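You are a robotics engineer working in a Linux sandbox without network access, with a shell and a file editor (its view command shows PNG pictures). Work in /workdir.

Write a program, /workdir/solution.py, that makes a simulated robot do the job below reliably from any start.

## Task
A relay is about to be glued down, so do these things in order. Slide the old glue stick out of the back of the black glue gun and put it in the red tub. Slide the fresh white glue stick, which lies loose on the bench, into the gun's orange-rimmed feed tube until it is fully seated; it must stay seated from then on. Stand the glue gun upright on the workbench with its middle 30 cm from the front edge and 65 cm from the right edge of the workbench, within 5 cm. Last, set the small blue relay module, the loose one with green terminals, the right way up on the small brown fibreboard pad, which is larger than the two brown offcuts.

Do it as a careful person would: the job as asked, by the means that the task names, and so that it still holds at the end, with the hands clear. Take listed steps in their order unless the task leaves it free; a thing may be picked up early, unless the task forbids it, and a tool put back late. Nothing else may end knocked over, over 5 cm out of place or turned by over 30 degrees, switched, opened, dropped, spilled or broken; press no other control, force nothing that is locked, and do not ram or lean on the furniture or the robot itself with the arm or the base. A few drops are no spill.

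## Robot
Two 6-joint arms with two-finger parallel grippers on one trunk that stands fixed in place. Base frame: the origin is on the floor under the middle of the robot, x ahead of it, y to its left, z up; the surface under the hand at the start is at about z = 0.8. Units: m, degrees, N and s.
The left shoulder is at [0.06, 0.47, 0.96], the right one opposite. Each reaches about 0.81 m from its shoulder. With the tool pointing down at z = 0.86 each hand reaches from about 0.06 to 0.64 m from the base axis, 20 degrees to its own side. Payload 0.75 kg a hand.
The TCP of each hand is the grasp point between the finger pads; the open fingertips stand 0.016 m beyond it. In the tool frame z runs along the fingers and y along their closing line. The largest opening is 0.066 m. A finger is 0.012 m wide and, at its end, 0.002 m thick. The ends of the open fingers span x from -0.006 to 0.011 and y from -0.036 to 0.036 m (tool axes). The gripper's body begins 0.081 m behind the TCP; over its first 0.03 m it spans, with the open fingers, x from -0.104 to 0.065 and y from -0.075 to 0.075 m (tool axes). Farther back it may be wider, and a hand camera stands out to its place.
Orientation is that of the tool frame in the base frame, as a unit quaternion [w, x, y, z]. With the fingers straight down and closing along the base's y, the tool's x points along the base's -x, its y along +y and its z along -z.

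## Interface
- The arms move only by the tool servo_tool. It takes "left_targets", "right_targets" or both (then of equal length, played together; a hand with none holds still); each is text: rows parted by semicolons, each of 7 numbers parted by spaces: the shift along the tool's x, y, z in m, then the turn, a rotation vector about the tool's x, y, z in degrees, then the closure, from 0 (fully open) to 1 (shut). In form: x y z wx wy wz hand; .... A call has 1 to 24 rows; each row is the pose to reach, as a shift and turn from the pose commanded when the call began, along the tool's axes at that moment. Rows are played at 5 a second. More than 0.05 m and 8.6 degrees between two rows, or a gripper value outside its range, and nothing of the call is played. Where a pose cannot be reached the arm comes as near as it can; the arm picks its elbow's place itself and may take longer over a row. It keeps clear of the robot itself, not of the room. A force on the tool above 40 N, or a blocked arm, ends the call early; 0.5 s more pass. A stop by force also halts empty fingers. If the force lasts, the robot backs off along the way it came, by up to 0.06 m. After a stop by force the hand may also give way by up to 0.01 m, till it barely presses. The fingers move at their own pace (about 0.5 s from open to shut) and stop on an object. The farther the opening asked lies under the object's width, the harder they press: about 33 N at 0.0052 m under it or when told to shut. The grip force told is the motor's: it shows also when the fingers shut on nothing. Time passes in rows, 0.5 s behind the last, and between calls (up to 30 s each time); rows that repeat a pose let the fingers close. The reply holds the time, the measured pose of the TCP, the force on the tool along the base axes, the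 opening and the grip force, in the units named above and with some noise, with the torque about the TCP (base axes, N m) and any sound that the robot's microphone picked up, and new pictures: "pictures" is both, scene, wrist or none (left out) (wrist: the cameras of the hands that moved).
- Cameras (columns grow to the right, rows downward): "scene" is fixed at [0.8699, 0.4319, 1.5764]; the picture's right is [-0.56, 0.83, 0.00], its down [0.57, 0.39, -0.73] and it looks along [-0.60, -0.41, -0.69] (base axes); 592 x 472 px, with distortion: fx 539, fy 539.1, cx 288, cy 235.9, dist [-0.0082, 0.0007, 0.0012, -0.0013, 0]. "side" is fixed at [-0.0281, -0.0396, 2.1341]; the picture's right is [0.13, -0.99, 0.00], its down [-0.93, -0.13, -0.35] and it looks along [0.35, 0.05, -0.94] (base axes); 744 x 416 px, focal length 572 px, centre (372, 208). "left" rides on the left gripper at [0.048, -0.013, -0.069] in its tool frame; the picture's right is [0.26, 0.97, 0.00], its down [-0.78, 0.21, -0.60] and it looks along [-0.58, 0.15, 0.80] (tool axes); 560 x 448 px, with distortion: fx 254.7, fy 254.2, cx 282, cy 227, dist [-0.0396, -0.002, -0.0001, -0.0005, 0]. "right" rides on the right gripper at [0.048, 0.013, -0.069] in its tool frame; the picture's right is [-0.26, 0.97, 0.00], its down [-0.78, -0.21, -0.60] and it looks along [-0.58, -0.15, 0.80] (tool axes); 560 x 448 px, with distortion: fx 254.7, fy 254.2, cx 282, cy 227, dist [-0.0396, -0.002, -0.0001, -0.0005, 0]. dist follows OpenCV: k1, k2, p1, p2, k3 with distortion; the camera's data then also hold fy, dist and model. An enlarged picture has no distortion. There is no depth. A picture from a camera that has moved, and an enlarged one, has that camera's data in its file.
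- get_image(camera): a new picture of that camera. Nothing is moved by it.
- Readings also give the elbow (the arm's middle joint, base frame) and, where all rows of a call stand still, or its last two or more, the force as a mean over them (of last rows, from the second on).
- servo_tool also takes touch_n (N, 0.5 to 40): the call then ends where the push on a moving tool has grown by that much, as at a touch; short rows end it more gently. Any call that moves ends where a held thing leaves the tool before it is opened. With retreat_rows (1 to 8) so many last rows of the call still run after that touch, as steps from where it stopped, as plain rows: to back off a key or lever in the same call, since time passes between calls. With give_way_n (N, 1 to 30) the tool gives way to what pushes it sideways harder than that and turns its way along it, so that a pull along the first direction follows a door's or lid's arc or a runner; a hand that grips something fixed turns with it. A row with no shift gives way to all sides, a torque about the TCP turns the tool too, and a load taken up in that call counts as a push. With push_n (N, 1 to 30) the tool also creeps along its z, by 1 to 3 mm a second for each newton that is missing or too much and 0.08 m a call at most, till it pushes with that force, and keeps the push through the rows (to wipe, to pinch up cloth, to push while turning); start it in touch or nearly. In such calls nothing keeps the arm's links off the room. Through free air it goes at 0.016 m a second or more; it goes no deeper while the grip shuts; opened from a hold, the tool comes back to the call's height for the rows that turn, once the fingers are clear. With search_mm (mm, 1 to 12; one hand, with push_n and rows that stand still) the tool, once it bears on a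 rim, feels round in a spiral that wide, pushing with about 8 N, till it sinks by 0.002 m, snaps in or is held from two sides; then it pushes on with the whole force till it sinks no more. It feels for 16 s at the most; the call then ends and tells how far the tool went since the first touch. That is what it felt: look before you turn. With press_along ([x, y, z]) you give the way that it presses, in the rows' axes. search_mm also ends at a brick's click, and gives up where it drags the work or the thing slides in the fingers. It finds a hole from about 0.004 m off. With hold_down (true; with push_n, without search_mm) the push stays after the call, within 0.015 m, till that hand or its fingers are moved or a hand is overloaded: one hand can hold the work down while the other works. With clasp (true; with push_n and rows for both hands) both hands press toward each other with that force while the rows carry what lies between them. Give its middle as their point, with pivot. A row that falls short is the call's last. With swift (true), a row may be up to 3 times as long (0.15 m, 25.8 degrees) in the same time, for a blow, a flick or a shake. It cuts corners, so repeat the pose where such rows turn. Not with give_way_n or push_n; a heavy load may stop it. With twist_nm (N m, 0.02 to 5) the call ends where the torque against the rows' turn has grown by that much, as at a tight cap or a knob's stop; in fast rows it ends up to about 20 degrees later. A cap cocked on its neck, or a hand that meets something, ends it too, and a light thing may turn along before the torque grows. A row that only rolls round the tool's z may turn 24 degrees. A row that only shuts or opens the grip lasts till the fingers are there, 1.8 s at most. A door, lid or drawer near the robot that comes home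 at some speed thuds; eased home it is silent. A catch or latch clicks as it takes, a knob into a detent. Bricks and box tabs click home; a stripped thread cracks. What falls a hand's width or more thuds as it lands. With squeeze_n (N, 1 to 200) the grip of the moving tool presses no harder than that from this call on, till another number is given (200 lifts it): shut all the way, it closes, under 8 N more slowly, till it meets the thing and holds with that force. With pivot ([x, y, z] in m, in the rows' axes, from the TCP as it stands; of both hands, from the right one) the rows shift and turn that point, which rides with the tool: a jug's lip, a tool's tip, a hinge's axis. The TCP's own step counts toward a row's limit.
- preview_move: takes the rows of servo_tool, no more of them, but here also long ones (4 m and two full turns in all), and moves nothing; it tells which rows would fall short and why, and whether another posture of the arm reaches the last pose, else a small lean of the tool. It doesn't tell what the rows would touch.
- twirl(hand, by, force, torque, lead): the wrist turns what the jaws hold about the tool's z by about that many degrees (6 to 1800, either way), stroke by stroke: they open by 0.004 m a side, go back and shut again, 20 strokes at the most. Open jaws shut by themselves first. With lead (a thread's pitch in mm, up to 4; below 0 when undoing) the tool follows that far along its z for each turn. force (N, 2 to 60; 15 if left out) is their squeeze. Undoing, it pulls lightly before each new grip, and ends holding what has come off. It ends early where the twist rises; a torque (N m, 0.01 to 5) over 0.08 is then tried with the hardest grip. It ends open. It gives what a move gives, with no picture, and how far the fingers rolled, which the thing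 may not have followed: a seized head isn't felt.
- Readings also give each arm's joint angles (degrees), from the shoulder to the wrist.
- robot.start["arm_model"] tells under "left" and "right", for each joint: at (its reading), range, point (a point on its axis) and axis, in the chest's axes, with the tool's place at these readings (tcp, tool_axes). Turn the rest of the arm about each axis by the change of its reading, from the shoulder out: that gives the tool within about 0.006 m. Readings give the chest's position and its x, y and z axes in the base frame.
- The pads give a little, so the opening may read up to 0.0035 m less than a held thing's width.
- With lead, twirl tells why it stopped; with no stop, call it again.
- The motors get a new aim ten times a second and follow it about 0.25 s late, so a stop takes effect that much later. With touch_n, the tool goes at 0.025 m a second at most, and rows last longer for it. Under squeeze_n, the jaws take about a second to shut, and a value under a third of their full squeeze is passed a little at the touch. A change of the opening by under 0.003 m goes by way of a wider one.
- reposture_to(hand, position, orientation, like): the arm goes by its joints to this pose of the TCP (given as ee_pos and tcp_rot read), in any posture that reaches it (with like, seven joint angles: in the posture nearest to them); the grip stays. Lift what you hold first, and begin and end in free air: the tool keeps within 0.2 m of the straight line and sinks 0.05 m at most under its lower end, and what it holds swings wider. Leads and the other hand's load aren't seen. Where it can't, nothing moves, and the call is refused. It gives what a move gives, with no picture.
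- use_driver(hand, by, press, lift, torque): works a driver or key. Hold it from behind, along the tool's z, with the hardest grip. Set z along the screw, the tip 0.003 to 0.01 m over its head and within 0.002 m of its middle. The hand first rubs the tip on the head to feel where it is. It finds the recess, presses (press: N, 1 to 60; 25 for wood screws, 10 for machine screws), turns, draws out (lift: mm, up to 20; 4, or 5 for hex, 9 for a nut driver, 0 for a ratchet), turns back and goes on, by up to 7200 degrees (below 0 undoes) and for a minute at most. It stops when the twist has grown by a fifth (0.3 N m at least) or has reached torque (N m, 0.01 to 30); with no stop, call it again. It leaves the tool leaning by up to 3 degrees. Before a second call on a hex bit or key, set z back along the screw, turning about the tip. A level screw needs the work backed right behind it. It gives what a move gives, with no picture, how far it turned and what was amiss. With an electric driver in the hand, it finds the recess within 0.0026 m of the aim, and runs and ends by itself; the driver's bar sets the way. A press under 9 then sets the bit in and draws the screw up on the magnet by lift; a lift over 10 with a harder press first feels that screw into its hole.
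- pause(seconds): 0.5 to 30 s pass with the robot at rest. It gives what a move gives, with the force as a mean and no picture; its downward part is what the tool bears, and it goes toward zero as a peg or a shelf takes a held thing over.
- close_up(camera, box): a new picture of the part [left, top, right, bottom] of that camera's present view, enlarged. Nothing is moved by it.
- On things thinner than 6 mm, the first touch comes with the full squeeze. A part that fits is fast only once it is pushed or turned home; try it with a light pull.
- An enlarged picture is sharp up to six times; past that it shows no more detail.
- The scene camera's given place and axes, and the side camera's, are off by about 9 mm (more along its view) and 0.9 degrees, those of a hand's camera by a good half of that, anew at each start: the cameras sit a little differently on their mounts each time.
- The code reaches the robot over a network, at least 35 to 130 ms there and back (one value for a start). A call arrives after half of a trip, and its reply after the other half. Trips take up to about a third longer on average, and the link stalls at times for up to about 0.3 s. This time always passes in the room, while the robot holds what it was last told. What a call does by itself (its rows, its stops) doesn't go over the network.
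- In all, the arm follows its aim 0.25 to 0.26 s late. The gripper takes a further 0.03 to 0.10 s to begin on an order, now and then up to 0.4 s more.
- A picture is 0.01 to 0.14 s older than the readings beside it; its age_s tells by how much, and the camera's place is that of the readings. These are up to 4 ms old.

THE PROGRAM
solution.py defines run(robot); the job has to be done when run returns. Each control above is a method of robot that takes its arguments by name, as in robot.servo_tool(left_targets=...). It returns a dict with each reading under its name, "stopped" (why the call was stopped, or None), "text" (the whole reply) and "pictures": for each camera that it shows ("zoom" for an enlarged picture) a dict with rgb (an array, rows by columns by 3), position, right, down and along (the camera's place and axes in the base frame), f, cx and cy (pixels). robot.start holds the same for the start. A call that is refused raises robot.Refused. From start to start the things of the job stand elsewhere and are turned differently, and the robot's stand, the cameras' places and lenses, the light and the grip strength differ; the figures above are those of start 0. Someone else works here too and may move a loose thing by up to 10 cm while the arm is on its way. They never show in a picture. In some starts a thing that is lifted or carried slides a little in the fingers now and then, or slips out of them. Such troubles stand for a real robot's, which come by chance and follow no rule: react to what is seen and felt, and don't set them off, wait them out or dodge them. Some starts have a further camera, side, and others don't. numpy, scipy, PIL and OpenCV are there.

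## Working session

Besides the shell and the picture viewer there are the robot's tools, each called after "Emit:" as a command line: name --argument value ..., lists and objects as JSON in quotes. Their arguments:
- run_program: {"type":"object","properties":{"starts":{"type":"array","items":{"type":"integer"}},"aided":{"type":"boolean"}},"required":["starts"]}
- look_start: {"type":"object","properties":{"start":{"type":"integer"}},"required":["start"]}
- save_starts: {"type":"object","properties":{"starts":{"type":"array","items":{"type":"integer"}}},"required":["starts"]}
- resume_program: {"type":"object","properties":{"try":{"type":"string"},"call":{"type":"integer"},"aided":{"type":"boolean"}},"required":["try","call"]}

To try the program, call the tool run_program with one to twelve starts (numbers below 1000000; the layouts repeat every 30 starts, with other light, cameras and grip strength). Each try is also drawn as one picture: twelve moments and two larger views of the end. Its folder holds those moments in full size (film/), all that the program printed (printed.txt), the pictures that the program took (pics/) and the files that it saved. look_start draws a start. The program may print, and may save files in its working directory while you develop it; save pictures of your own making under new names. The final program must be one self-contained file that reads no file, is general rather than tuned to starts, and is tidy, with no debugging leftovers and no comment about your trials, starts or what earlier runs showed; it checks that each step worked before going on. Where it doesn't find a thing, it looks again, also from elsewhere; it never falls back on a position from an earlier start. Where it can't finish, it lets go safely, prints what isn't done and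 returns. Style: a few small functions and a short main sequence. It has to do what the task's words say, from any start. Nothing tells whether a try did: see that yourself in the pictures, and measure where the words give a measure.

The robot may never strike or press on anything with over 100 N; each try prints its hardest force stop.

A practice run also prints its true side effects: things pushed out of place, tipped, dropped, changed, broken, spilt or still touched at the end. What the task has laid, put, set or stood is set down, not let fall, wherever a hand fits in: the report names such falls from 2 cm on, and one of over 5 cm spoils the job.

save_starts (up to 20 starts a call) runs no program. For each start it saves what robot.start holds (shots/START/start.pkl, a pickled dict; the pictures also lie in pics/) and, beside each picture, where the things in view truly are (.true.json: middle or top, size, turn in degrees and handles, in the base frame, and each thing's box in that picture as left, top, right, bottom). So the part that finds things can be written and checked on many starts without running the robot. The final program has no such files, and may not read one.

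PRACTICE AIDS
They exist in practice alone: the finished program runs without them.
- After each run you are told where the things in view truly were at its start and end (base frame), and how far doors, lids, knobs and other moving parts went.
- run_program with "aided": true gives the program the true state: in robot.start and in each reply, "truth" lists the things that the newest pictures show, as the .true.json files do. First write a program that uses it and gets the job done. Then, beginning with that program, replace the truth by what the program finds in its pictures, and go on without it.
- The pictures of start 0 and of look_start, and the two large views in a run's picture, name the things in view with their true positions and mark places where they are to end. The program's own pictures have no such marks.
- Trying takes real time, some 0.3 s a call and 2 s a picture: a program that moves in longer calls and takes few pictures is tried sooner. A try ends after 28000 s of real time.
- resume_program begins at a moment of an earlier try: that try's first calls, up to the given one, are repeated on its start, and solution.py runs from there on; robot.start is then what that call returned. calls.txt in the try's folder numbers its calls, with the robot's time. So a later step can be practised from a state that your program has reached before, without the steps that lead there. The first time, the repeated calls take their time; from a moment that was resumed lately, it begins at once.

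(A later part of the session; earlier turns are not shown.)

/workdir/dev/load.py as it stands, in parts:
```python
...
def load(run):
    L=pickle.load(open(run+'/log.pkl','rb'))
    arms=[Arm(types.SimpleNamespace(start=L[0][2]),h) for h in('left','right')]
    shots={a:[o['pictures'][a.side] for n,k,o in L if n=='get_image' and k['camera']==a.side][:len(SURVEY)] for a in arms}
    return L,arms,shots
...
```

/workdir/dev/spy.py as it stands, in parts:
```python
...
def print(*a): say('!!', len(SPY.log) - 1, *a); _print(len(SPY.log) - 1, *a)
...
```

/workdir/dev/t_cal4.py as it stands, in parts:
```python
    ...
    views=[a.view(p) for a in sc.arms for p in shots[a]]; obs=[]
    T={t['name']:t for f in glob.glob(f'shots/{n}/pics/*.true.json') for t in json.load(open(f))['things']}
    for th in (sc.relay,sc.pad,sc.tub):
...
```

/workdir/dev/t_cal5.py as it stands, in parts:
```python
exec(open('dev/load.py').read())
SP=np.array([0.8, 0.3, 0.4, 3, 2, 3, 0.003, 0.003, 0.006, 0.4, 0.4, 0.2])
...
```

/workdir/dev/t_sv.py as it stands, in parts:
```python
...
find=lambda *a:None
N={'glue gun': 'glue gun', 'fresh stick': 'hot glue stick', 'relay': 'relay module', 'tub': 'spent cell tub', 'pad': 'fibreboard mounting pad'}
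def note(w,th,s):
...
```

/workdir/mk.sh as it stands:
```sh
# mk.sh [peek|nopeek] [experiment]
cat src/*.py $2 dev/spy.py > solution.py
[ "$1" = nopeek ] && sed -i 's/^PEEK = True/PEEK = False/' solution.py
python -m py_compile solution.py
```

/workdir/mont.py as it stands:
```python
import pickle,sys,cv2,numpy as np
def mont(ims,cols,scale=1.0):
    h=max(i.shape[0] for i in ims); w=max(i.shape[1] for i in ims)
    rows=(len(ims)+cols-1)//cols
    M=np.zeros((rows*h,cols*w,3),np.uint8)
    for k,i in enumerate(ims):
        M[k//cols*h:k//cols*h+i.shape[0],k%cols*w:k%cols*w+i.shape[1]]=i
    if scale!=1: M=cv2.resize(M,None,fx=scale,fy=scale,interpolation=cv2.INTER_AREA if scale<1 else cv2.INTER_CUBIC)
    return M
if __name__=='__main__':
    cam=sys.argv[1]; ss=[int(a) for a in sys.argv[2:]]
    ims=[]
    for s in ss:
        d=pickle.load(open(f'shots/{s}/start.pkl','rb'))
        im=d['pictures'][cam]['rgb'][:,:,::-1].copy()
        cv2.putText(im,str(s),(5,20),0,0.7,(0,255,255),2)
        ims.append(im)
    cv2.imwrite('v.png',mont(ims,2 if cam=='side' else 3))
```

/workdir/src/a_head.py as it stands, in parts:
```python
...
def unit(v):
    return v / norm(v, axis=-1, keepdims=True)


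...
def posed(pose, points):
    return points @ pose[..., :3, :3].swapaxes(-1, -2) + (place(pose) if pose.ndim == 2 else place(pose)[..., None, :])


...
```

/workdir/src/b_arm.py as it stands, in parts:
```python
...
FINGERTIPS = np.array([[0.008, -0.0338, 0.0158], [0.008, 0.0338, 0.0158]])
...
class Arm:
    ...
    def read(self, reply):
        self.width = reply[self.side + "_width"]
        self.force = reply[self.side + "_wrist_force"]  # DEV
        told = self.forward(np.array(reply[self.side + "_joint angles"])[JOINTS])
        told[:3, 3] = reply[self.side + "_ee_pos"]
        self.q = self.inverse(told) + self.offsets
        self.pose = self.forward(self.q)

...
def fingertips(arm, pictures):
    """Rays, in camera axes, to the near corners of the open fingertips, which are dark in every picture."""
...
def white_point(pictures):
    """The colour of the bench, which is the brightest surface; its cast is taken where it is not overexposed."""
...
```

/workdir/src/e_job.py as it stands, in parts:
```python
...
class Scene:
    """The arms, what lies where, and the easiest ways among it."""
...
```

Emit:
save_starts --starts '[841,842,843,844,845,846,847,848,849,850,851,852,853,854,855,856,857,858,859,860]'

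```text
shots/841: start.pkl, pics/000_scene.true.json, pics/000_right.true.json, pics/000_left.true.json, pics/000_side.true.json
shots/842: start.pkl, pics/000_scene.true.json, pics/000_right.true.json, pics/000_left.true.json, pics/000_side.true.json
shots/843: start.pkl, pics/000_scene.true.json, pics/000_right.true.json, pics/000_left.true.json, pics/000_side.true.json
shots/844: start.pkl, pics/000_scene.true.json, pics/000_right.true.json, pics/000_left.true.json, pics/000_side.true.json
shots/845: start.pkl, pics/000_scene.true.json, pics/000_right.true.json, pics/000_left.true.json, pics/000_side.true.json
shots/846: start.pkl, pics/000_scene.true.json, pics/000_right.true.json, pics/000_left.true.json, pics/000_side.true.json
shots/847: start.pkl, pics/000_scene.true.json, pics/000_right.true.json, pics/000_left.true.json, pics/000_side.true.json
shots/848: start.pkl, pics/000_scene.true.json, pics/000_right.true.json, pics/000_left.true.json, pics/000_side.true.json
shots/849: start.pkl, pics/000_scene.true.json, pics/000_right.true.json, pics/000_left.true.json, pics/000_side.true.json
shots/850: start.pkl, pics/000_scene.true.json, pics/000_right.true.json, pics/000_left.true.json, pics/000_side.true.json
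shots/851: start.pkl, pics/000_scene.true.json, pics/000_right.true.json, pics/000_left.true.json, pics/000_side.true.json
shots/852: start.pkl, pics/000_scene.true.json, pics/000_right.true.json, pics/000_left.true.json, pics/000_side.true.json
shots/853: start.pkl, pics/000_scene.true.json, pics/000_right.true.json, pics/000_left.true.json, pics/000_side.true.json
shots/854: start.pkl, pics/000_scene.true.json, pics/000_right.true.json, pics/000_left.true.json, pics/000_side.true.json
shots/855: start.pkl, pics/000_scene.true.json, pics/000_right.true.json, pics/000_left.true.json, pics/000_side.true.json
shots/856: start.pkl, pics/000_scene.true.json, pics/000_right.true.json, pics/000_left.true.json, pics/000_side.true.json
shots/857: start.pkl, pics/000_scene.true.json, pics/000_right.true.json, pics/000_left.true.json, pics/000_side.true.json
shots/858: start.pkl, pics/000_scene.true.json, pics/000_right.true.json, pics/000_left.true.json, pics/000_side.true.json
shots/859: start.pkl, pics/000_scene.true.json, pics/000_right.true.json, pics/000_left.true.json, pics/000_side.true.json
shots/860: start.pkl, pics/000_scene.true.json, pics/000_right.true.json, pics/000_left.true.json, pics/000_side.true.json
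```

```bash
cd /workdir && cat > dev/t_scr.py <<'E'
exec(open('dev/load.py').read())
R=[]; ran={r.split('start')[1] for r in glob.glob('runs/*')}
for f in glob.glob('shots/*/start.pkl'):
    n=f.split('/')[1]; st=pickle.load(open(f,'rb')); sc=Scene(types.SimpleNamespace(start=st))
    T=[t for g in glob.glob(f'shots/{n}/pics/*.true.json') for t in json.load(open(g))['things']]
    c=np.array([t for t in T if t['name']=='hot glue stick' and t['centre'][2]<0.82][0]['centre'])
    for a in sc.arms:
        p=a.picture; a.white=w=white_point([p]); g=p['rgb'].mean(2).astype('f4'); hp=g-cv2.GaussianBlur(g,None,1.5)
        tip=np.degrees(norm(fingertips(a,[p])-unit(posed(inv(a.mount),FINGERTIPS)),axis=1)).max()
        R.append(dict(n=n+('*' if n in ran else ''),side=a.side,level=w.mean(),rb=w[0]/w[2],gm=2*w[1]/(w[0]+w[2]),noise=np.median(abs(hp))/w.mean()*100,sharp=np.percentile(abs(hp),99.5)/w.mean(),dark=np.percentile(g,10)/w.mean(),tip=tip,clip=(p['rgb'].min(2)>250).mean(),even=np.percentile(g[:170],50)/w.mean()))
ims=[]
for k in list(R[0])[2:]:
    r=sorted(R,key=lambda d:d[k]); print(k,' '.join(f"{d['n']}{d['side'][0]} {d[k]:.2f}," for d in r[:4]),'...',round(r[len(r)//2][k],2),'...',' '.join(f"{d['n']}{d['side'][0]} {d[k]:.2f}," for d in r[-4:]))
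    for d in {'level':[r[0],r[1],r[-1],r[-2]],'rb':[r[0],r[-1]],'noise':[r[-1]],'sharp':[r[0]],'dark':[r[-1]],'tip':[r[-1]],'clip':[r[-1]],'even':[r[0]]}.get(k,[]):
        im=cv2.imread(f"shots/{d['n'].strip('*')}/pics/000_{d['side']}.png"); cv2.putText(im,f"{d['n']} {k} {d[k]:.2f}",(5,25),0,0.8,(0,0,255),2); ims.append(im)
cv2.imwrite('v.png',mont(ims,4,0.65))
E
python dev/t_scr.py
```

```text
level 933l 137.33, 906l 143.67, 810l 143.67, 830r 148.67, ... 196.33 ... 845l 260.41, 852r 262.19, 860r 266.00, 937r 266.47,
rb 463020*l 0.71, 962l 0.77, 215568*l 0.78, 906l 0.79, ... 0.9 ... 932l 1.03, 860r 1.04, 811l 1.05, 856r 1.08,
gm 29*r 0.98, 932l 0.99, 959r 0.99, 971l 0.99, ... 1.02 ... 858r 1.06, 976r 1.06, 858l 1.06, 860r 1.07,
noise 937r 0.16, 852r 0.19, 845l 0.20, 904r 0.22, ... 0.49 ... 815l 0.95, 802l 0.96, 920l 1.04, 6*l 1.09,
sharp 968l 0.10, 804l 0.10, 943l 0.10, 929r 0.11, ... 0.19 ... 912l 0.29, 829r 0.29, 853r 0.29, 858r 0.30,
dark 820l 0.08, 933l 0.09, 93029*l 0.09, 1*l 0.09, ... 0.12 ... 834l 0.15, 852r 0.15, 937r 0.15, 860r 0.18,
tip 860l 0.71, 29*l 1.30, 117008*l 1.48, 285500*l 2.04, ... 39.57 ... 822l 40.45, 17l 40.46, 45014*r 40.52, 57015*r 40.62,
clip 3*l 0.00, 3*r 0.00, 909l 0.00, 909r 0.00, ... 0.0 ... 852r 0.16, 845l 0.19, 937r 0.30, 860r 0.49,
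even 4021*r 0.56, 841r 0.56, 262171*r 0.58, 18r 0.59, ... 0.95 ... 57015*l 0.99, 971l 0.99, 117008*l 0.99, 24l 0.99,
```

View /workdir/v.png

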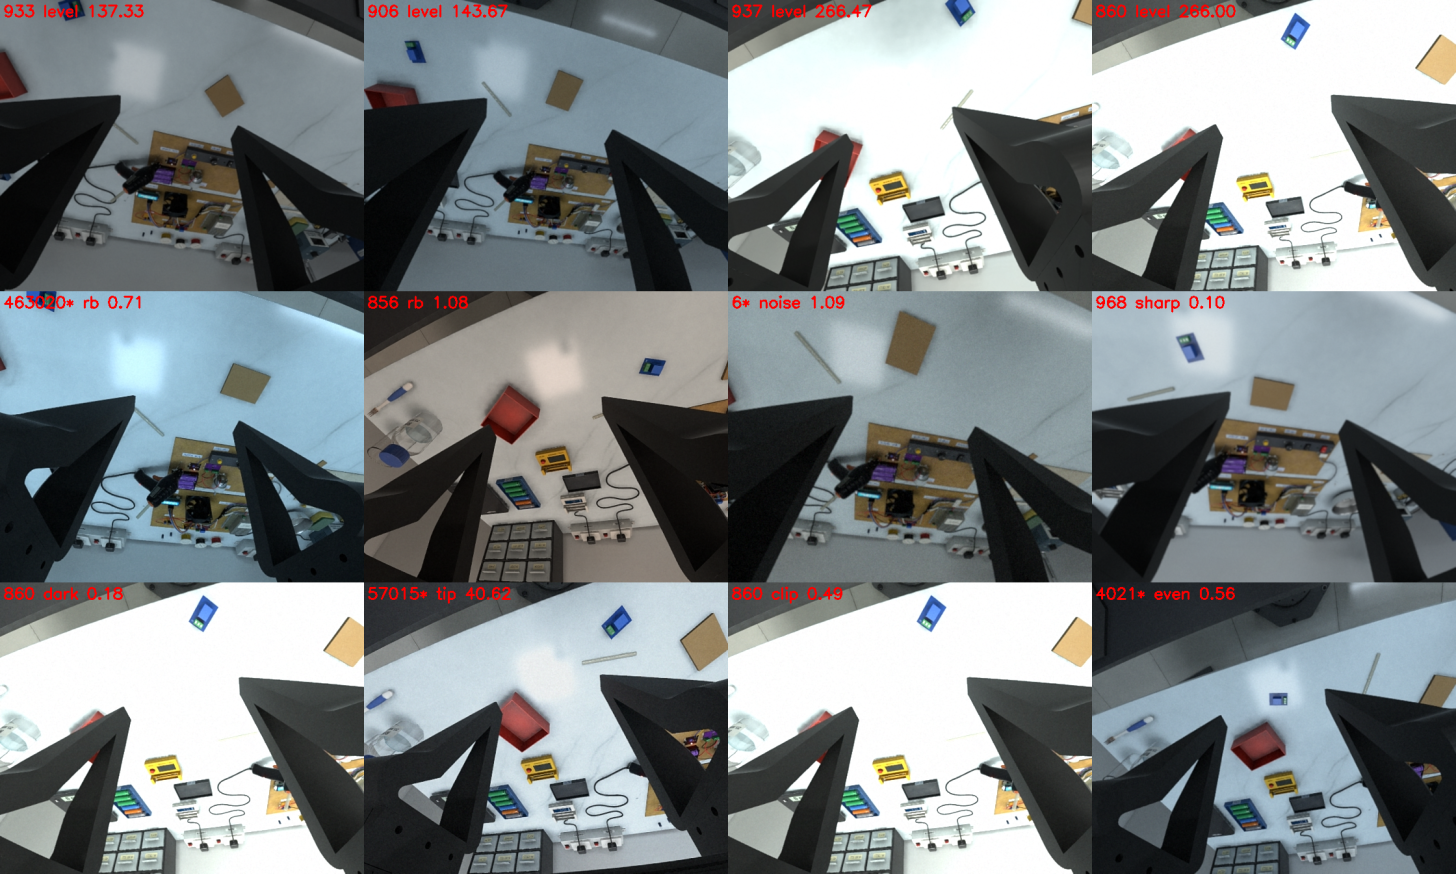

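```bash
cd /workdir && sh mk.sh nopeek
```

```text
(no output)
```

Emit:
run_program --starts '[860,937,845,852,933,968,856]' --aided true

```text
start 860: the program ran to its end; ended at 348 s after 189 calls; force stops 0; side effects: none; picture: runs/049_start860/film.png
truly, at the start (base frame, m): hot glue stick middle [0.621, 0.096, 0.904], turned 113.0 degrees; spent cell tub middle [0.426, -0.331, 0.82], turned -69.0 degrees; hot glue stick middle [0.516, 0.002, 0.804], turned -88.0 degrees; glue gun feed tube top [0.608, 0.125, 0.866], turned -96.0 degrees; glue gun middle [0.619, 0.101, 0.86], turned 113.0 degrees; workbench middle [0.67, 0.21, 0.4], turned -90.0 degrees; relay module middle [0.245, -0.038, 0.808], turned 45.0 degrees; fibreboard mounting pad middle [0.346, 0.22, 0.803], turned 56.0 degrees; fibreboard offcut middle [0.53, 0.55, 0.801], turned -20.0 degrees; wired circuit board middle [0.61, 0.7, 0.81], turned -84.0 degrees; heatproof board middle [0.61, 0.69, 0.802], turned -90.0 degrees; test button middle [0.566, -0.239, 0.823], slid to -0.0 (shut 0.0, open 0.002); cell tester middle [0.579, -0.21, 0.815], turned -90.0 degrees; fibreboard offcut middle [0.6, 0.538, 0.801], turned 20.0 degrees; reel of solder middle [0.628, 0.86, 0.814], turned -90.0 degrees; soldering iron lead middle [0.622, 0.959, 0.806]
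truly, at the end (base frame, m): hot glue stick middle [0.621, 0.096, 0.904], turned 113.0 degrees; spent cell tub middle [0.426, -0.331, 0.82], turned -69.0 degrees; hot glue stick middle [0.516, 0.002, 0.804], turned -88.0 degrees; glue gun feed tube top [0.608, 0.125, 0.866], turned -96.0 degrees; glue gun middle [0.619, 0.101, 0.86], turned 113.0 degrees; workbench middle [0.67, 0.21, 0.4], turned -90.0 degrees; relay module middle [0.245, -0.038, 0.808], turned 45.0 degrees; fibreboard mounting pad middle [0.346, 0.22, 0.803], turned 56.0 degrees; cap middle [0.365, -0.5, 0.929], turned -90.0 degrees; bottle of rinse water middle [0.365, -0.5, 0.868], turned -90.0 degrees; flux cleaning toothbrush middle [0.275, -0.55, 0.808], turned -82.0 degrees; lab beaker middle [0.38, -0.605, 0.847], turned -90.0 degrees; load switch middle [0.538, 0.4, 0.824], turned to -12.0 degrees (shut -12.0, open 12.0); charge switch middle [0.538, 0.355, 0.824], turned to -12.0 degrees (shut -12.0, open 12.0); fibreboard offcut middle [0.53, 0.55, 0.801], turned -20.0 degrees; speed dial middle [0.538, 0.305, 0.829], turned to 0.0 degrees (shut 0.0, open 240.0)
truly, parts that move: test button slides from 0 (shut) to 2 (open) mm: -0 at the start, -0 to -0 on the way, -0 at the end; load switch turns from -12 (shut) to 12 (open) degrees: -12 at the start, -12 to -12 on the way, -12 at the end; charge switch turns from -12 (shut) to 12 (open) degrees: -12 at the start, -12 to -12 on the way, -12 at the end; speed dial turns from 0 (shut) to 240 (open) degrees: 0 at the start, 0 to 0 on the way, 0 at the end; glue gun trigger turns from 0 (shut) to 16 (open) degrees: -0 at the start, -0 to -0 on the way, -0 at the end; fan test button slides from 0 (shut) to 2 (open) mm: -0 at the start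, -0 to -0 on the way, -0 at the end; back holder bay spring slides from -2 (shut) to 1 (open) mm: -0.1 at the start, -0.1 to -0.1 on the way, -0.1 at the end; tester bay spring slides from -2 (shut) to 1 (open) mm: -1.6 at the start, -1.6 to -1.6 on the way, -1.6 at the end
45 While trying to bring the glue gun within reach of both hands: the fresh stick is no longer where it was
60 While trying to bring the glue gun within reach of both hands: the fresh stick is no longer where it was
75 While trying to bring the glue gun within reach of both hands: the fresh stick is no longer where it was
90 While trying to bring the glue gun within reach of both hands: the fresh stick is no longer where it was
105 While trying to bring the glue gun within reach of both hands: the fresh stick is no longer where it was
120 While trying to bring the glue gun within reach of both hands: the fresh stick is no longer where it was
135 While trying to bring the glue gun within reach of both hands: the fresh stick is no longer where it was
150 While trying to bring the glue gun within reach of both hands: the fresh stick is no longer where it was
165 While trying to bring the glue gun within reach of both hands: the fresh stick is no longer where it was
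180 While trying to bring the glue gun within reach of both hands: the fresh stick is no longer where it was
189 Not done: bring the glue gun within reach of both hands
189 Not done: slide the old stick out of the gun and put it in the tub
189 Not done: slide the fresh stick into the feed tube until it is seated
189 Not done: stand the glue gun at its place with the fresh stick still seated
189 Not done: set the relay the right way up on the pad

start 937: the program ran to its end; ended at 596 s after 345 calls; force stops 0; side effects: none; picture: runs/049_start937/film.png
truly, at the start (base frame, m): hot glue stick middle [0.621, 0.046, 0.904], turned 113.0 degrees; spent cell tub middle [0.444, -0.344, 0.82], turned -45.0 degrees; hot glue stick middle [0.421, -0.054, 0.804], turned -50.0 degrees; glue gun feed tube top [0.608, 0.075, 0.866], turned -96.0 degrees; glue gun middle [0.619, 0.051, 0.86], turned 113.0 degrees; workbench middle [0.67, 0.16, 0.4], turned -90.0 degrees; relay module middle [0.254, -0.017, 0.808], turned 116.0 degrees; fibreboard mounting pad middle [0.308, 0.22, 0.803], turned -116.0 degrees; test button middle [0.566, -0.289, 0.823], slid to -0.0 (shut 0.0, open 0.002); cell tester middle [0.58, -0.26, 0.815], turned -90.0 degrees; fan test button middle [0.538, 0.198, 0.825], slid to -0.0 (shut 0.0, open 0.002); speed dial middle [0.538, 0.255, 0.829], turned to 0.0 degrees (shut 0.0, open 240.0); glue gun trigger middle [0.618, 0.052, 0.839], turned to -0.0 degrees (shut 0.0, open 16.0); charge switch middle [0.538, 0.305, 0.824], turned to -12.0 degrees (shut -12.0, open 12.0); cap middle [0.365, -0.55, 0.929], turned -90.0 degrees; red motor wire middle [0.607, 0.193, 0.838]
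truly, at the end (base frame, m): hot glue stick middle [0.445, -0.344, 0.806], turned 104.0 degrees; spent cell tub middle [0.444, -0.344, 0.82], turned -45.0 degrees; hot glue stick middle [0.519, -0.071, 0.903], turned 2.0 degrees; glue gun feed tube top [0.488, -0.073, 0.864], turned -26.0 degrees; glue gun middle [0.514, -0.072, 0.858], turned -177.0 degrees; workbench middle [0.67, 0.16, 0.4], turned -90.0 degrees; relay module middle [0.31, 0.22, 0.814], turned 64.0 degrees; fibreboard mounting pad middle [0.309, 0.219, 0.803], turned -116.0 degrees; cap middle [0.365, -0.55, 0.929], turned -90.0 degrees; bottle of rinse water middle [0.365, -0.55, 0.868], turned -90.0 degrees; flux cleaning toothbrush middle [0.275, -0.6, 0.808], turned -82.0 degrees; lab beaker middle [0.38, -0.655, 0.847], turned -90.0 degrees; fibreboard offcut middle [0.53, 0.5, 0.801], turned -20.0 degrees; load switch middle [0.538, 0.35, 0.824], turned to -12.0 degrees (shut -12.0, open 12.0); charge switch middle [0.538, 0.305, 0.824], turned to -12.0 degrees (shut -12.0, open 12.0); speed dial middle [0.538, 0.255, 0.829], turned to 0.0 degrees (shut 0.0, open 240.0)
truly, parts that move: test button slides from 0 (shut) to 2 (open) mm: -0 at the start, -0 to -0 on the way, -0 at the end; fan test button slides from 0 (shut) to 2 (open) mm: -0 at the start, -0 to -0 on the way, -0 at the end; speed dial turns from 0 (shut) to 240 (open) degrees: 0 at the start, 0 to 0 on the way, 0 at the end; glue gun trigger turns from 0 (shut) to 16 (open) degrees: -0 at the start, -0 to -0 on the way, -0 at the end; charge switch turns from -12 (shut) to 12 (open) degrees: -12 at the start, -12 to -12 on the way, -12 at the end; load switch turns from -12 (shut) to 12 (open) degrees: -12 at the start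, -12 to -12 on the way, -12 at the end; back holder bay spring slides from -2 (shut) to 1 (open) mm: -0.1 at the start, -0.1 to -0.1 on the way, -0.1 at the end; centre holder bay spring slides from -2 (shut) to 1 (open) mm: -0.1 at the start, -0.1 to -0.1 on the way, -0.1 at the end

start 845: the program ran to its end; ended at 748 s after 415 calls; force stops 0; side effects: none; picture: runs/049_start845/film.png
truly, at the start (base frame, m): hot glue stick middle [0.621, 0.146, 0.904], turned 113.0 degrees; spent cell tub middle [0.404, -0.166, 0.82], turned 87.0 degrees; hot glue stick middle [0.417, -0.008, 0.804], turned 135.0 degrees; glue gun feed tube top [0.608, 0.175, 0.866], turned -96.0 degrees; glue gun middle [0.619, 0.151, 0.86], turned 113.0 degrees; workbench middle [0.67, 0.26, 0.4], turned -90.0 degrees; relay module middle [0.354, 0.102, 0.808], turned -73.0 degrees; fibreboard mounting pad middle [0.376, 0.266, 0.803], turned 55.0 degrees; speed dial middle [0.538, 0.355, 0.829], turned to 0.0 degrees (shut 0.0, open 240.0); charge switch middle [0.538, 0.405, 0.824], turned to -12.0 degrees (shut -12.0, open 12.0); fan test button middle [0.538, 0.298, 0.825], slid to -0.0 (shut 0.0, open 0.002); load switch middle [0.538, 0.45, 0.824], turned to -12.0 degrees (shut -12.0, open 12.0); red motor wire middle [0.608, 0.293, 0.838]; battery board middle [0.59, 0.335, 0.822], turned -90.0 degrees; black battery wire middle [0.626, 0.297, 0.831]; black current sensor link wire middle [0.612, 0.29, 0.81]
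truly, at the end (base frame, m): hot glue stick middle [0.404, -0.166, 0.806], turned 119.0 degrees; spent cell tub middle [0.404, -0.166, 0.82], turned 87.0 degrees; hot glue stick middle [0.517, 0.018, 0.903], turned -179.0 degrees; glue gun feed tube top [0.486, 0.018, 0.864], turned -28.0 degrees; glue gun middle [0.512, 0.018, 0.858], turned -180.0 degrees; workbench middle [0.67, 0.26, 0.4], turned -90.0 degrees; relay module middle [0.378, 0.264, 0.814], turned 99.0 degrees; fibreboard mounting pad middle [0.376, 0.266, 0.803], turned 55.0 degrees; cap middle [0.365, -0.45, 0.929], turned -90.0 degrees; bottle of rinse water middle [0.365, -0.45, 0.868], turned -90.0 degrees; flux cleaning toothbrush middle [0.275, -0.5, 0.808], turned -82.0 degrees; lab beaker middle [0.38, -0.555, 0.847], turned -90.0 degrees; load switch middle [0.538, 0.45, 0.824], turned to -12.0 degrees (shut -12.0, open 12.0); charge switch middle [0.538, 0.405, 0.824], turned to -12.0 degrees (shut -12.0, open 12.0); speed dial middle [0.538, 0.355, 0.829], turned to 0.0 degrees (shut 0.0, open 240.0); fan test button middle [0.538, 0.298, 0.825], slid to -0.0 (shut 0.0, open 0.002)
truly, parts that move: speed dial turns from 0 (shut) to 240 (open) degrees: 0 at the start, 0 to 0 on the way, 0 at the end; charge switch turns from -12 (shut) to 12 (open) degrees: -12 at the start, -12 to -12 on the way, -12 at the end; fan test button slides from 0 (shut) to 2 (open) mm: -0 at the start, -0 to -0 on the way, -0 at the end; load switch turns from -12 (shut) to 12 (open) degrees: -12 at the start, -12 to -12 on the way, -12 at the end; test button slides from 0 (shut) to 2 (open) mm: -0 at the start, -0 to -0 on the way, -0 at the end; glue gun trigger turns from 0 (shut) to 16 (open) degrees: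 -0 at the start, -0 to -0 on the way, -0 at the end; tester bay spring slides from -2 (shut) to 1 (open) mm: -1.6 at the start, -1.6 to -1.6 on the way, -1.6 at the end; front holder bay spring slides from -2 (shut) to 1 (open) mm: -0.1 at the start, -0.1 to -0.1 on the way, -0.1 at the end

start 852: the program ran to its end; ended at 574 s after 334 calls; force stops 0; side effects: none; picture: runs/049_start852/film.png
truly, at the start (base frame, m): hot glue stick middle [0.621, 0.096, 0.904], turned 113.0 degrees; spent cell tub middle [0.369, -0.212, 0.82], turned 32.0 degrees; hot glue stick middle [0.318, 0.0, 0.804], turned 173.0 degrees; glue gun feed tube top [0.608, 0.125, 0.866], turned -96.0 degrees; glue gun middle [0.619, 0.101, 0.86], turned 113.0 degrees; workbench middle [0.67, 0.21, 0.4], turned -90.0 degrees; relay module middle [0.312, 0.068, 0.808], turned 43.0 degrees; fibreboard mounting pad middle [0.352, 0.266, 0.803], turned 30.0 degrees; fan test button middle [0.538, 0.248, 0.825], slid to -0.0 (shut 0.0, open 0.002); speed dial middle [0.538, 0.305, 0.829], turned to 0.0 degrees (shut 0.0, open 240.0); test button middle [0.566, -0.239, 0.823], slid to -0.0 (shut 0.0, open 0.002); cell tester middle [0.58, -0.21, 0.815], turned -90.0 degrees; red motor wire middle [0.607, 0.243, 0.838]; glue gun trigger middle [0.618, 0.102, 0.839], turned to -0.0 degrees (shut 0.0, open 16.0); charge switch middle [0.538, 0.355, 0.824], turned to -12.0 degrees (shut -12.0, open 12.0); tester bay spring middle [0.605, -0.242, 0.822], slid to -0.0016 (shut -0.002, open 0.001)
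truly, at the end (base frame, m): hot glue stick middle [0.37, -0.207, 0.806], turned -1.0 degrees; spent cell tub middle [0.369, -0.212, 0.82], turned 32.0 degrees; hot glue stick middle [0.518, -0.03, 0.903], turned 0.0 degrees; glue gun feed tube top [0.486, -0.031, 0.864], turned -29.0 degrees; glue gun middle [0.513, -0.03, 0.858], turned -180.0 degrees; workbench middle [0.67, 0.21, 0.4], turned -90.0 degrees; relay module middle [0.353, 0.266, 0.814], turned 17.0 degrees; fibreboard mounting pad middle [0.352, 0.266, 0.803], turned 30.0 degrees; cap middle [0.365, -0.5, 0.929], turned -90.0 degrees; bottle of rinse water middle [0.365, -0.5, 0.868], turned -90.0 degrees; flux cleaning toothbrush middle [0.275, -0.55, 0.808], turned -82.0 degrees; lab beaker middle [0.38, -0.605, 0.847], turned -90.0 degrees; load switch middle [0.538, 0.4, 0.824], turned to -12.0 degrees (shut -12.0, open 12.0); charge switch middle [0.538, 0.355, 0.824], turned to -12.0 degrees (shut -12.0, open 12.0); fibreboard offcut middle [0.53, 0.55, 0.801], turned -20.0 degrees; speed dial middle [0.538, 0.305, 0.829], turned to 0.0 degrees (shut 0.0, open 240.0)
truly, parts that move: fan test button slides from 0 (shut) to 2 (open) mm: -0 at the start, -0 to -0 on the way, -0 at the end; speed dial turns from 0 (shut) to 240 (open) degrees: 0 at the start, 0 to 0 on the way, 0 at the end; test button slides from 0 (shut) to 2 (open) mm: -0 at the start, -0 to -0 on the way, -0 at the end; glue gun trigger turns from 0 (shut) to 16 (open) degrees: -0 at the start, -0 to -0 on the way, -0 at the end; charge switch turns from -12 (shut) to 12 (open) degrees: -12 at the start, -12 to -12 on the way, -12 at the end; tester bay spring slides from -2 (shut) to 1 (open) mm: -1.6 at the start,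 -1.6 to -1.6 on the way, -1.6 at the end; load switch turns from -12 (shut) to 12 (open) degrees: -12 at the start, -12 to -12 on the way, -12 at the end; front holder bay spring slides from -2 (shut) to 1 (open) mm: -0.1 at the start, -0.1 to -0.1 on the way, -0.1 at the end

start 933: the program ran to its end; ended at 756 s after 418 calls; force stops 0; side effects: none; picture: runs/049_start933/film.png
truly, at the start (base frame, m): hot glue stick middle [0.621, 0.096, 0.904], turned 113.0 degrees; spent cell tub middle [0.451, -0.254, 0.82], turned -70.0 degrees; hot glue stick middle [0.524, 0.048, 0.804], turned -124.0 degrees; glue gun feed tube top [0.608, 0.125, 0.866], turned -96.0 degrees; glue gun middle [0.619, 0.101, 0.86], turned 113.0 degrees; workbench middle [0.67, 0.21, 0.4], turned -90.0 degrees; relay module middle [0.283, -0.063, 0.808], turned -156.0 degrees; fibreboard mounting pad middle [0.368, 0.272, 0.803], turned 52.0 degrees; test button middle [0.566, -0.239, 0.823], slid to -0.0 (shut 0.0, open 0.002); cell tester middle [0.58, -0.21, 0.815], turned -90.0 degrees; fan test button middle [0.538, 0.248, 0.825], slid to -0.0 (shut 0.0, open 0.002); tester bay spring middle [0.605, -0.242, 0.822], slid to -0.0016 (shut -0.002, open 0.001); speed dial middle [0.538, 0.305, 0.829], turned to 0.0 degrees (shut 0.0, open 240.0); cap middle [0.365, -0.5, 0.929], turned -90.0 degrees; red motor wire middle [0.607, 0.243, 0.838]; charge switch middle [0.538, 0.355, 0.824], turned to -12.0 degrees (shut -12.0, open 12.0)
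truly, at the end (base frame, m): hot glue stick middle [0.446, -0.255, 0.806], turned 141.0 degrees; spent cell tub middle [0.451, -0.254, 0.82], turned -70.0 degrees; hot glue stick middle [0.518, -0.031, 0.903], turned -1.0 degrees; glue gun feed tube top [0.487, -0.03, 0.864], turned -30.0 degrees; glue gun middle [0.513, -0.031, 0.858], turned 179.0 degrees; workbench middle [0.67, 0.21, 0.4], turned -90.0 degrees; relay module middle [0.37, 0.272, 0.814], turned -8.0 degrees; fibreboard mounting pad middle [0.368, 0.272, 0.803], turned 52.0 degrees; cap middle [0.365, -0.5, 0.929], turned -90.0 degrees; bottle of rinse water middle [0.365, -0.5, 0.868], turned -90.0 degrees; flux cleaning toothbrush middle [0.275, -0.55, 0.808], turned -82.0 degrees; lab beaker middle [0.38, -0.605, 0.847], turned -90.0 degrees; load switch middle [0.538, 0.4, 0.824], turned to -12.0 degrees (shut -12.0, open 12.0); charge switch middle [0.538, 0.355, 0.824], turned to -12.0 degrees (shut -12.0, open 12.0); fibreboard offcut middle [0.53, 0.55, 0.801], turned -20.0 degrees; speed dial middle [0.538, 0.305, 0.829], turned to 0.0 degrees (shut 0.0, open 240.0)
truly, parts that move: test button slides from 0 (shut) to 2 (open) mm: -0 at the start, -0 to -0 on the way, -0 at the end; fan test button slides from 0 (shut) to 2 (open) mm: -0 at the start, -0 to -0 on the way, -0 at the end; tester bay spring slides from -2 (shut) to 1 (open) mm: -1.6 at the start, -1.6 to -1.6 on the way, -1.6 at the end; speed dial turns from 0 (shut) to 240 (open) degrees: 0 at the start, 0 to 0 on the way, 0 at the end; charge switch turns from -12 (shut) to 12 (open) degrees: -12 at the start, -12 to -12 on the way, -12 at the end; glue gun trigger turns from 0 (shut) to 16 (open) degrees: -0 at the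 start, -0 to -0 on the way, -0 at the end; back holder bay spring slides from -2 (shut) to 1 (open) mm: -0.1 at the start, -0.1 to -0.1 on the way, -0.1 at the end; load switch turns from -12 (shut) to 12 (open) degrees: -12 at the start, -12 to -12 on the way, -12 at the end

start 968: the program ran to its end; ended at 860 s after 484 calls; force stops 0; side effects: none; picture: runs/049_start968/film.png
truly, at the start (base frame, m): hot glue stick middle [0.621, 0.046, 0.904], turned 113.0 degrees; spent cell tub middle [0.314, -0.297, 0.82], turned -92.0 degrees; hot glue stick middle [0.464, -0.044, 0.804], turned 113.0 degrees; glue gun feed tube top [0.608, 0.075, 0.866], turned -96.0 degrees; glue gun middle [0.619, 0.051, 0.86], turned 113.0 degrees; workbench middle [0.67, 0.16, 0.4], turned -90.0 degrees; relay module middle [0.366, 0.039, 0.808], turned -67.0 degrees; fibreboard mounting pad middle [0.424, 0.189, 0.803], turned -90.0 degrees; fan test button middle [0.538, 0.198, 0.825], slid to -0.0 (shut 0.0, open 0.002); speed dial middle [0.538, 0.255, 0.829], turned to 0.0 degrees (shut 0.0, open 240.0); charge switch middle [0.538, 0.305, 0.824], turned to -12.0 degrees (shut -12.0, open 12.0); red motor wire middle [0.607, 0.193, 0.838]; battery board middle [0.59, 0.235, 0.822], turned -90.0 degrees; load switch middle [0.538, 0.35, 0.824], turned to -12.0 degrees (shut -12.0, open 12.0); black battery wire middle [0.626, 0.198, 0.831]; black current sensor link wire middle [0.612, 0.19, 0.81]
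truly, at the end (base frame, m): hot glue stick middle [0.315, -0.298, 0.806], turned -60.0 degrees; spent cell tub middle [0.314, -0.297, 0.82], turned -91.0 degrees; hot glue stick middle [0.515, -0.075, 0.903], turned -179.0 degrees; glue gun feed tube top [0.484, -0.076, 0.864], turned -27.0 degrees; glue gun middle [0.51, -0.075, 0.858], turned -178.0 degrees; workbench middle [0.67, 0.16, 0.4], turned -90.0 degrees; relay module middle [0.427, 0.186, 0.814], turned -60.0 degrees; fibreboard mounting pad middle [0.425, 0.189, 0.803], turned -90.0 degrees; cap middle [0.365, -0.55, 0.929], turned -90.0 degrees; bottle of rinse water middle [0.365, -0.55, 0.868], turned -90.0 degrees; flux cleaning toothbrush middle [0.275, -0.6, 0.808], turned -82.0 degrees; lab beaker middle [0.38, -0.655, 0.847], turned -90.0 degrees; load switch middle [0.538, 0.35, 0.824], turned to -12.0 degrees (shut -12.0, open 12.0); fibreboard offcut middle [0.53, 0.5, 0.801], turned -20.0 degrees; charge switch middle [0.538, 0.305, 0.824], turned to -12.0 degrees (shut -12.0, open 12.0); speed dial middle [0.538, 0.255, 0.829], turned to 0.0 degrees (shut 0.0, open 240.0)
truly, parts that move: fan test button slides from 0 (shut) to 2 (open) mm: -0 at the start, -0 to -0 on the way, -0 at the end; speed dial turns from 0 (shut) to 240 (open) degrees: 0 at the start, 0 to 0 on the way, 0 at the end; charge switch turns from -12 (shut) to 12 (open) degrees: -12 at the start, -12 to -12 on the way, -12 at the end; load switch turns from -12 (shut) to 12 (open) degrees: -12 at the start, -12 to -12 on the way, -12 at the end; test button slides from 0 (shut) to 2 (open) mm: -0 at the start, -0 to -0 on the way, -0 at the end; glue gun trigger turns from 0 (shut) to 16 (open) degrees: -0 at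 the start, -0 to -0 on the way, -0 at the end; tester bay spring slides from -2 (shut) to 1 (open) mm: -1.6 at the start, -1.6 to -1.6 on the way, -1.6 at the end; centre holder bay spring slides from -2 (shut) to 1 (open) mm: -0.1 at the start, -0.1 to -0.1 on the way, -0.1 at the end

start 856: the program ran to its end; ended at 647 s after 370 calls; force stops 0; side effects: none; picture: runs/049_start856/film.png
truly, at the start (base frame, m): hot glue stick middle [0.621, 0.146, 0.904], turned 113.0 degrees; spent cell tub middle [0.402, -0.215, 0.82], turned 121.0 degrees; hot glue stick middle [0.46, 0.02, 0.804], turned -81.0 degrees; glue gun feed tube top [0.608, 0.175, 0.866], turned -96.0 degrees; glue gun middle [0.619, 0.151, 0.86], turned 113.0 degrees; workbench middle [0.67, 0.26, 0.4], turned -90.0 degrees; relay module middle [0.383, 0.102, 0.808], turned -23.0 degrees; fibreboard mounting pad middle [0.421, 0.285, 0.803], turned -97.0 degrees; fan test button middle [0.538, 0.298, 0.825], slid to -0.0 (shut 0.0, open 0.002); speed dial middle [0.538, 0.355, 0.829], turned to 0.0 degrees (shut 0.0, open 240.0); charge switch middle [0.538, 0.405, 0.824], turned to -12.0 degrees (shut -12.0, open 12.0); red motor wire middle [0.608, 0.293, 0.838]; load switch middle [0.538, 0.45, 0.824], turned to -12.0 degrees (shut -12.0, open 12.0); battery board middle [0.59, 0.335, 0.822], turned -90.0 degrees; black battery wire middle [0.626, 0.297, 0.831]; black current sensor link wire middle [0.612, 0.29, 0.81]
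truly, at the end (base frame, m): hot glue stick middle [0.401, -0.222, 0.806], turned 91.0 degrees; spent cell tub middle [0.401, -0.226, 0.82], turned 122.0 degrees; hot glue stick middle [0.515, 0.02, 0.903], turned -4.0 degrees; glue gun feed tube top [0.484, 0.022, 0.864], turned -33.0 degrees; glue gun middle [0.51, 0.02, 0.858], turned 176.0 degrees; workbench middle [0.67, 0.26, 0.4], turned -90.0 degrees; relay module middle [0.419, 0.286, 0.814], turned 8.0 degrees; fibreboard mounting pad middle [0.421, 0.285, 0.803], turned -97.0 degrees; cap middle [0.365, -0.45, 0.929], turned -90.0 degrees; bottle of rinse water middle [0.365, -0.45, 0.868], turned -90.0 degrees; lab beaker middle [0.38, -0.555, 0.847], turned -90.0 degrees; flux cleaning toothbrush middle [0.275, -0.5, 0.808], turned -82.0 degrees; load switch middle [0.538, 0.45, 0.824], turned to -12.0 degrees (shut -12.0, open 12.0); charge switch middle [0.538, 0.405, 0.824], turned to -12.0 degrees (shut -12.0, open 12.0); speed dial middle [0.538, 0.355, 0.829], turned to 0.0 degrees (shut 0.0, open 240.0); fan test button middle [0.538, 0.298, 0.825], slid to -0.0 (shut 0.0, open 0.002)
truly, parts that move: fan test button slides from 0 (shut) to 2 (open) mm: -0 at the start, -0 to -0 on the way, -0 at the end; speed dial turns from 0 (shut) to 240 (open) degrees: 0 at the start, 0 to 0 on the way, 0 at the end; charge switch turns from -12 (shut) to 12 (open) degrees: -12 at the start, -12 to -12 on the way, -12 at the end; load switch turns from -12 (shut) to 12 (open) degrees: -12 at the start, -12 to -12 on the way, -12 at the end; test button slides from 0 (shut) to 2 (open) mm: -0 at the start, -0 to -0 on the way, -0 at the end; glue gun trigger turns from 0 (shut) to 16 (open) degrees: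 -0 at the start, -0 to -0 on the way, -0 at the end; front holder bay spring slides from -2 (shut) to 1 (open) mm: -0.1 at the start, -0.1 to -0.1 on the way, -0.1 at the end; tester bay spring slides from -2 (shut) to 1 (open) mm: -1.6 at the start, -1.6 to -1.6 on the way, -1.6 at the end
```

```bash
cd /workdir && ls && wc -l src/*.py && ls runs | tail -20 && cat runs/049_start860/say.txt | head -80
```

```text
__pycache__
cal
dev
final.py
final_v1.py
final_v2.py
final_v3.py
final_v4.py
fm.py
mk.sh
mont.py
mp.py
old
old2
old3
old4
old5
pics
runs
sets
shots
show.py
solution.py
src
start0
v.png
v1.png
v2.png
  124 src/a_head.py
  249 src/b_arm.py
  206 src/c_things.py
   52 src/d_sight.py
  592 src/e_job.py
 1223 total
039_start277715
040_start301762
040_start305247
040_start370729
040_start424541
040_start430015
040_start436418
040_start463020
040_start463664
040_start505910
040_start511816
040_start584377
040_start737303
049_start845
049_start852
049_start856
049_start860
049_start933
049_start937
049_start968
[32] survey glue gun 0.56 at [619. 106. 800.] 114.3 lean 0.0 err [ 0.   5.  -0.9] 1.3 tilt 0
[32] survey tub 0.60 at [ 429. -329.  800.] 111.2 lean 0.0 err [3. 2. 0.] 0.2 tilt 0
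[32] survey relay 0.64 at [245.5 -38.  800. ] 135.6 lean 0.0 err [ 0.5 -0.   0.5] 0.6 tilt 0
[32] survey pad 0.67 at [345.2 222.  800. ] 56.0 lean 0.0 err [-0.8  2.   0. ] 0.0 tilt 0
[32] survey fresh stick 0.27 at [516.6   5.4 800. ] 92.6 lean 0.0 err [ 0.6  3.4 -0.5] 0.6 tilt 0
[35] find fresh stick 0.73 at [517.   5. 800.] 92.6 lean 0.0 err [ 1.   3.  -0.5] 0.6 tilt 0
[38] find glue gun 0.69 at [618.5 106.5 800. ] 113.0 lean 0.0 err [-0.5  5.5 -0.9] 0.0 tilt 0
[41] find fresh stick 0.73 at [517.   5. 800.] 92.6 lean 0.0 err [ 1.   3.  -0.5] 0.6 tilt 0
not confirmed fresh stick 0.02556382867865873 [  2.  -30.4   0. ]
!! 45 While trying to bring the glue gun within reach of both hands: the fresh stick is no longer where it was
[53] find glue gun 0.68 at [619.5 107.5 800. ] 115.7 lean 0.0 err [ 0.5  6.5 -0.9] 2.7 tilt 0
[56] find fresh stick 0.74 at [517.    4.6 800. ] 92.6 lean 0.0 err [ 1.   2.6 -0.5] 0.6 tilt 0
not confirmed fresh stick 0.036991687898431616 [  2.4 -28.4   0. ]
!! 60 While trying to bring the glue gun within reach of both hands: the fresh stick is no longer where it was
[68] find glue gun 0.67 at [619.5 107.  800. ] 115.7 lean 0.0 err [ 0.5  6.  -0.9] 2.7 tilt 0
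[71] find fresh stick 0.74 at [517.    4.6 800. ] 92.6 lean 0.0 err [ 1.   2.6 -0.5] 0.6 tilt 0
not confirmed fresh stick 0.01492557930943429 [  7.4 -30.4   0. ]
!! 75 While trying to bring the glue gun within reach of both hands: the fresh stick is no longer where it was
[83] find glue gun 0.67 at [618.5 107.  800. ] 114.3 lean 0.0 err [-0.5  6.  -0.9] 1.3 tilt 0
[86] find fresh stick 0.73 at [517.    4.6 800. ] 92.6 lean 0.0 err [ 1.   2.6 -0.5] 0.6 tilt 0
not confirmed fresh stick 0.0730007758345502 [  2.4 -30.4   0. ]
!! 90 While trying to bring the glue gun within reach of both hands: the fresh stick is no longer where it was
[98] find glue gun 0.68 at [619. 107. 800.] 115.0 lean 0.0 err [ 0.   6.  -0.9] 2.0 tilt 0
[101] find fresh stick 0.74 at [516.4   5.2 800. ] 92.6 lean 0.0 err [ 0.4  3.2 -0.5] 0.6 tilt 0
not confirmed fresh stick 0.11165245842364284 [  3.  -29.6   0. ]
!! 105 While trying to bring the glue gun within reach of both hands: the fresh stick is no longer where it was
[113] find glue gun 0.68 at [619. 107. 800.] 114.3 lean 0.0 err [ 0.   6.  -0.9] 1.3 tilt 0
[116] find fresh stick 0.74 at [517.    4.8 800. ] 92.6 lean 0.0 err [ 1.   2.8 -0.5] 0.6 tilt 0
not confirmed fresh stick 0.047576857632815245 [  2.4 -30.4   0. ]
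!! 120 While trying to bring the glue gun within reach of both hands: the fresh stick is no longer where it was
[128] find glue gun 0.68 at [619. 108. 800.] 116.3 lean 0.0 err [ 0.   7.  -0.9] 3.3 tilt 0
[131] find fresh stick 0.74 at [516.6   5.2 800. ] 92.6 lean 0.0 err [ 0.6  3.2 -0.5] 0.6 tilt 0
not confirmed fresh stick 0.020523923628341444 [  2.4 -30.4   0. ]
!! 135 While trying to bring the glue gun within reach of both hands: the fresh stick is no longer where it was
[143] find glue gun 0.68 at [619.  107.5 800. ] 115.7 lean 0.0 err [ 0.   6.5 -0.9] 2.7 tilt 0
[146] find fresh stick 0.73 at [517.    4.8 800. ] 92.6 lean 0.0 err [ 1.   2.8 -0.5] 0.6 tilt 0
not confirmed fresh stick 0.015975850847205035 [  2.  -30.4   0. ]
!! 150 While trying to bring the glue gun within reach of both hands: the fresh stick is no longer where it was
[158] find glue gun 0.68 at [619. 107. 800.] 114.3 lean 0.0 err [ 0.   6.  -0.9] 1.3 tilt 0
[161] find fresh stick 0.73 at [517.    4.8 800. ] 92.6 lean 0.0 err [ 1.   2.8 -0.5] 0.6 tilt 0
not confirmed fresh stick 0.13868719339370728 [ 1.  -0.8  0. ]
!! 165 While trying to bring the glue gun within reach of both hands: the fresh stick is no longer where it was
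[173] find glue gun 0.68 at [619. 107. 800.] 114.3 lean 0.0 err [ 0.   6.  -0.9] 1.3 tilt 0
[176] find fresh stick 0.74 at [517.   5. 800.] 92.6 lean 0.0 err [ 1.   3.  -0.5] 0.6 tilt 0
not confirmed fresh stick 0.0427922163937801 [  2.4 -30.4   0. ]
!! 180 While trying to bring the glue gun within reach of both hands: the fresh stick is no longer where it was
!! 189 Not done: bring the glue gun within reach of both hands
!! 189 Not done: slide the old stick out of the gun and put it in the tub
!! 189 Not done: slide the fresh stick into the feed tube until it is seated
!! 189 Not done: stand the glue gun at its place with the fresh stick still seated
!! 189 Not done: set the relay the right way up on the pad
```

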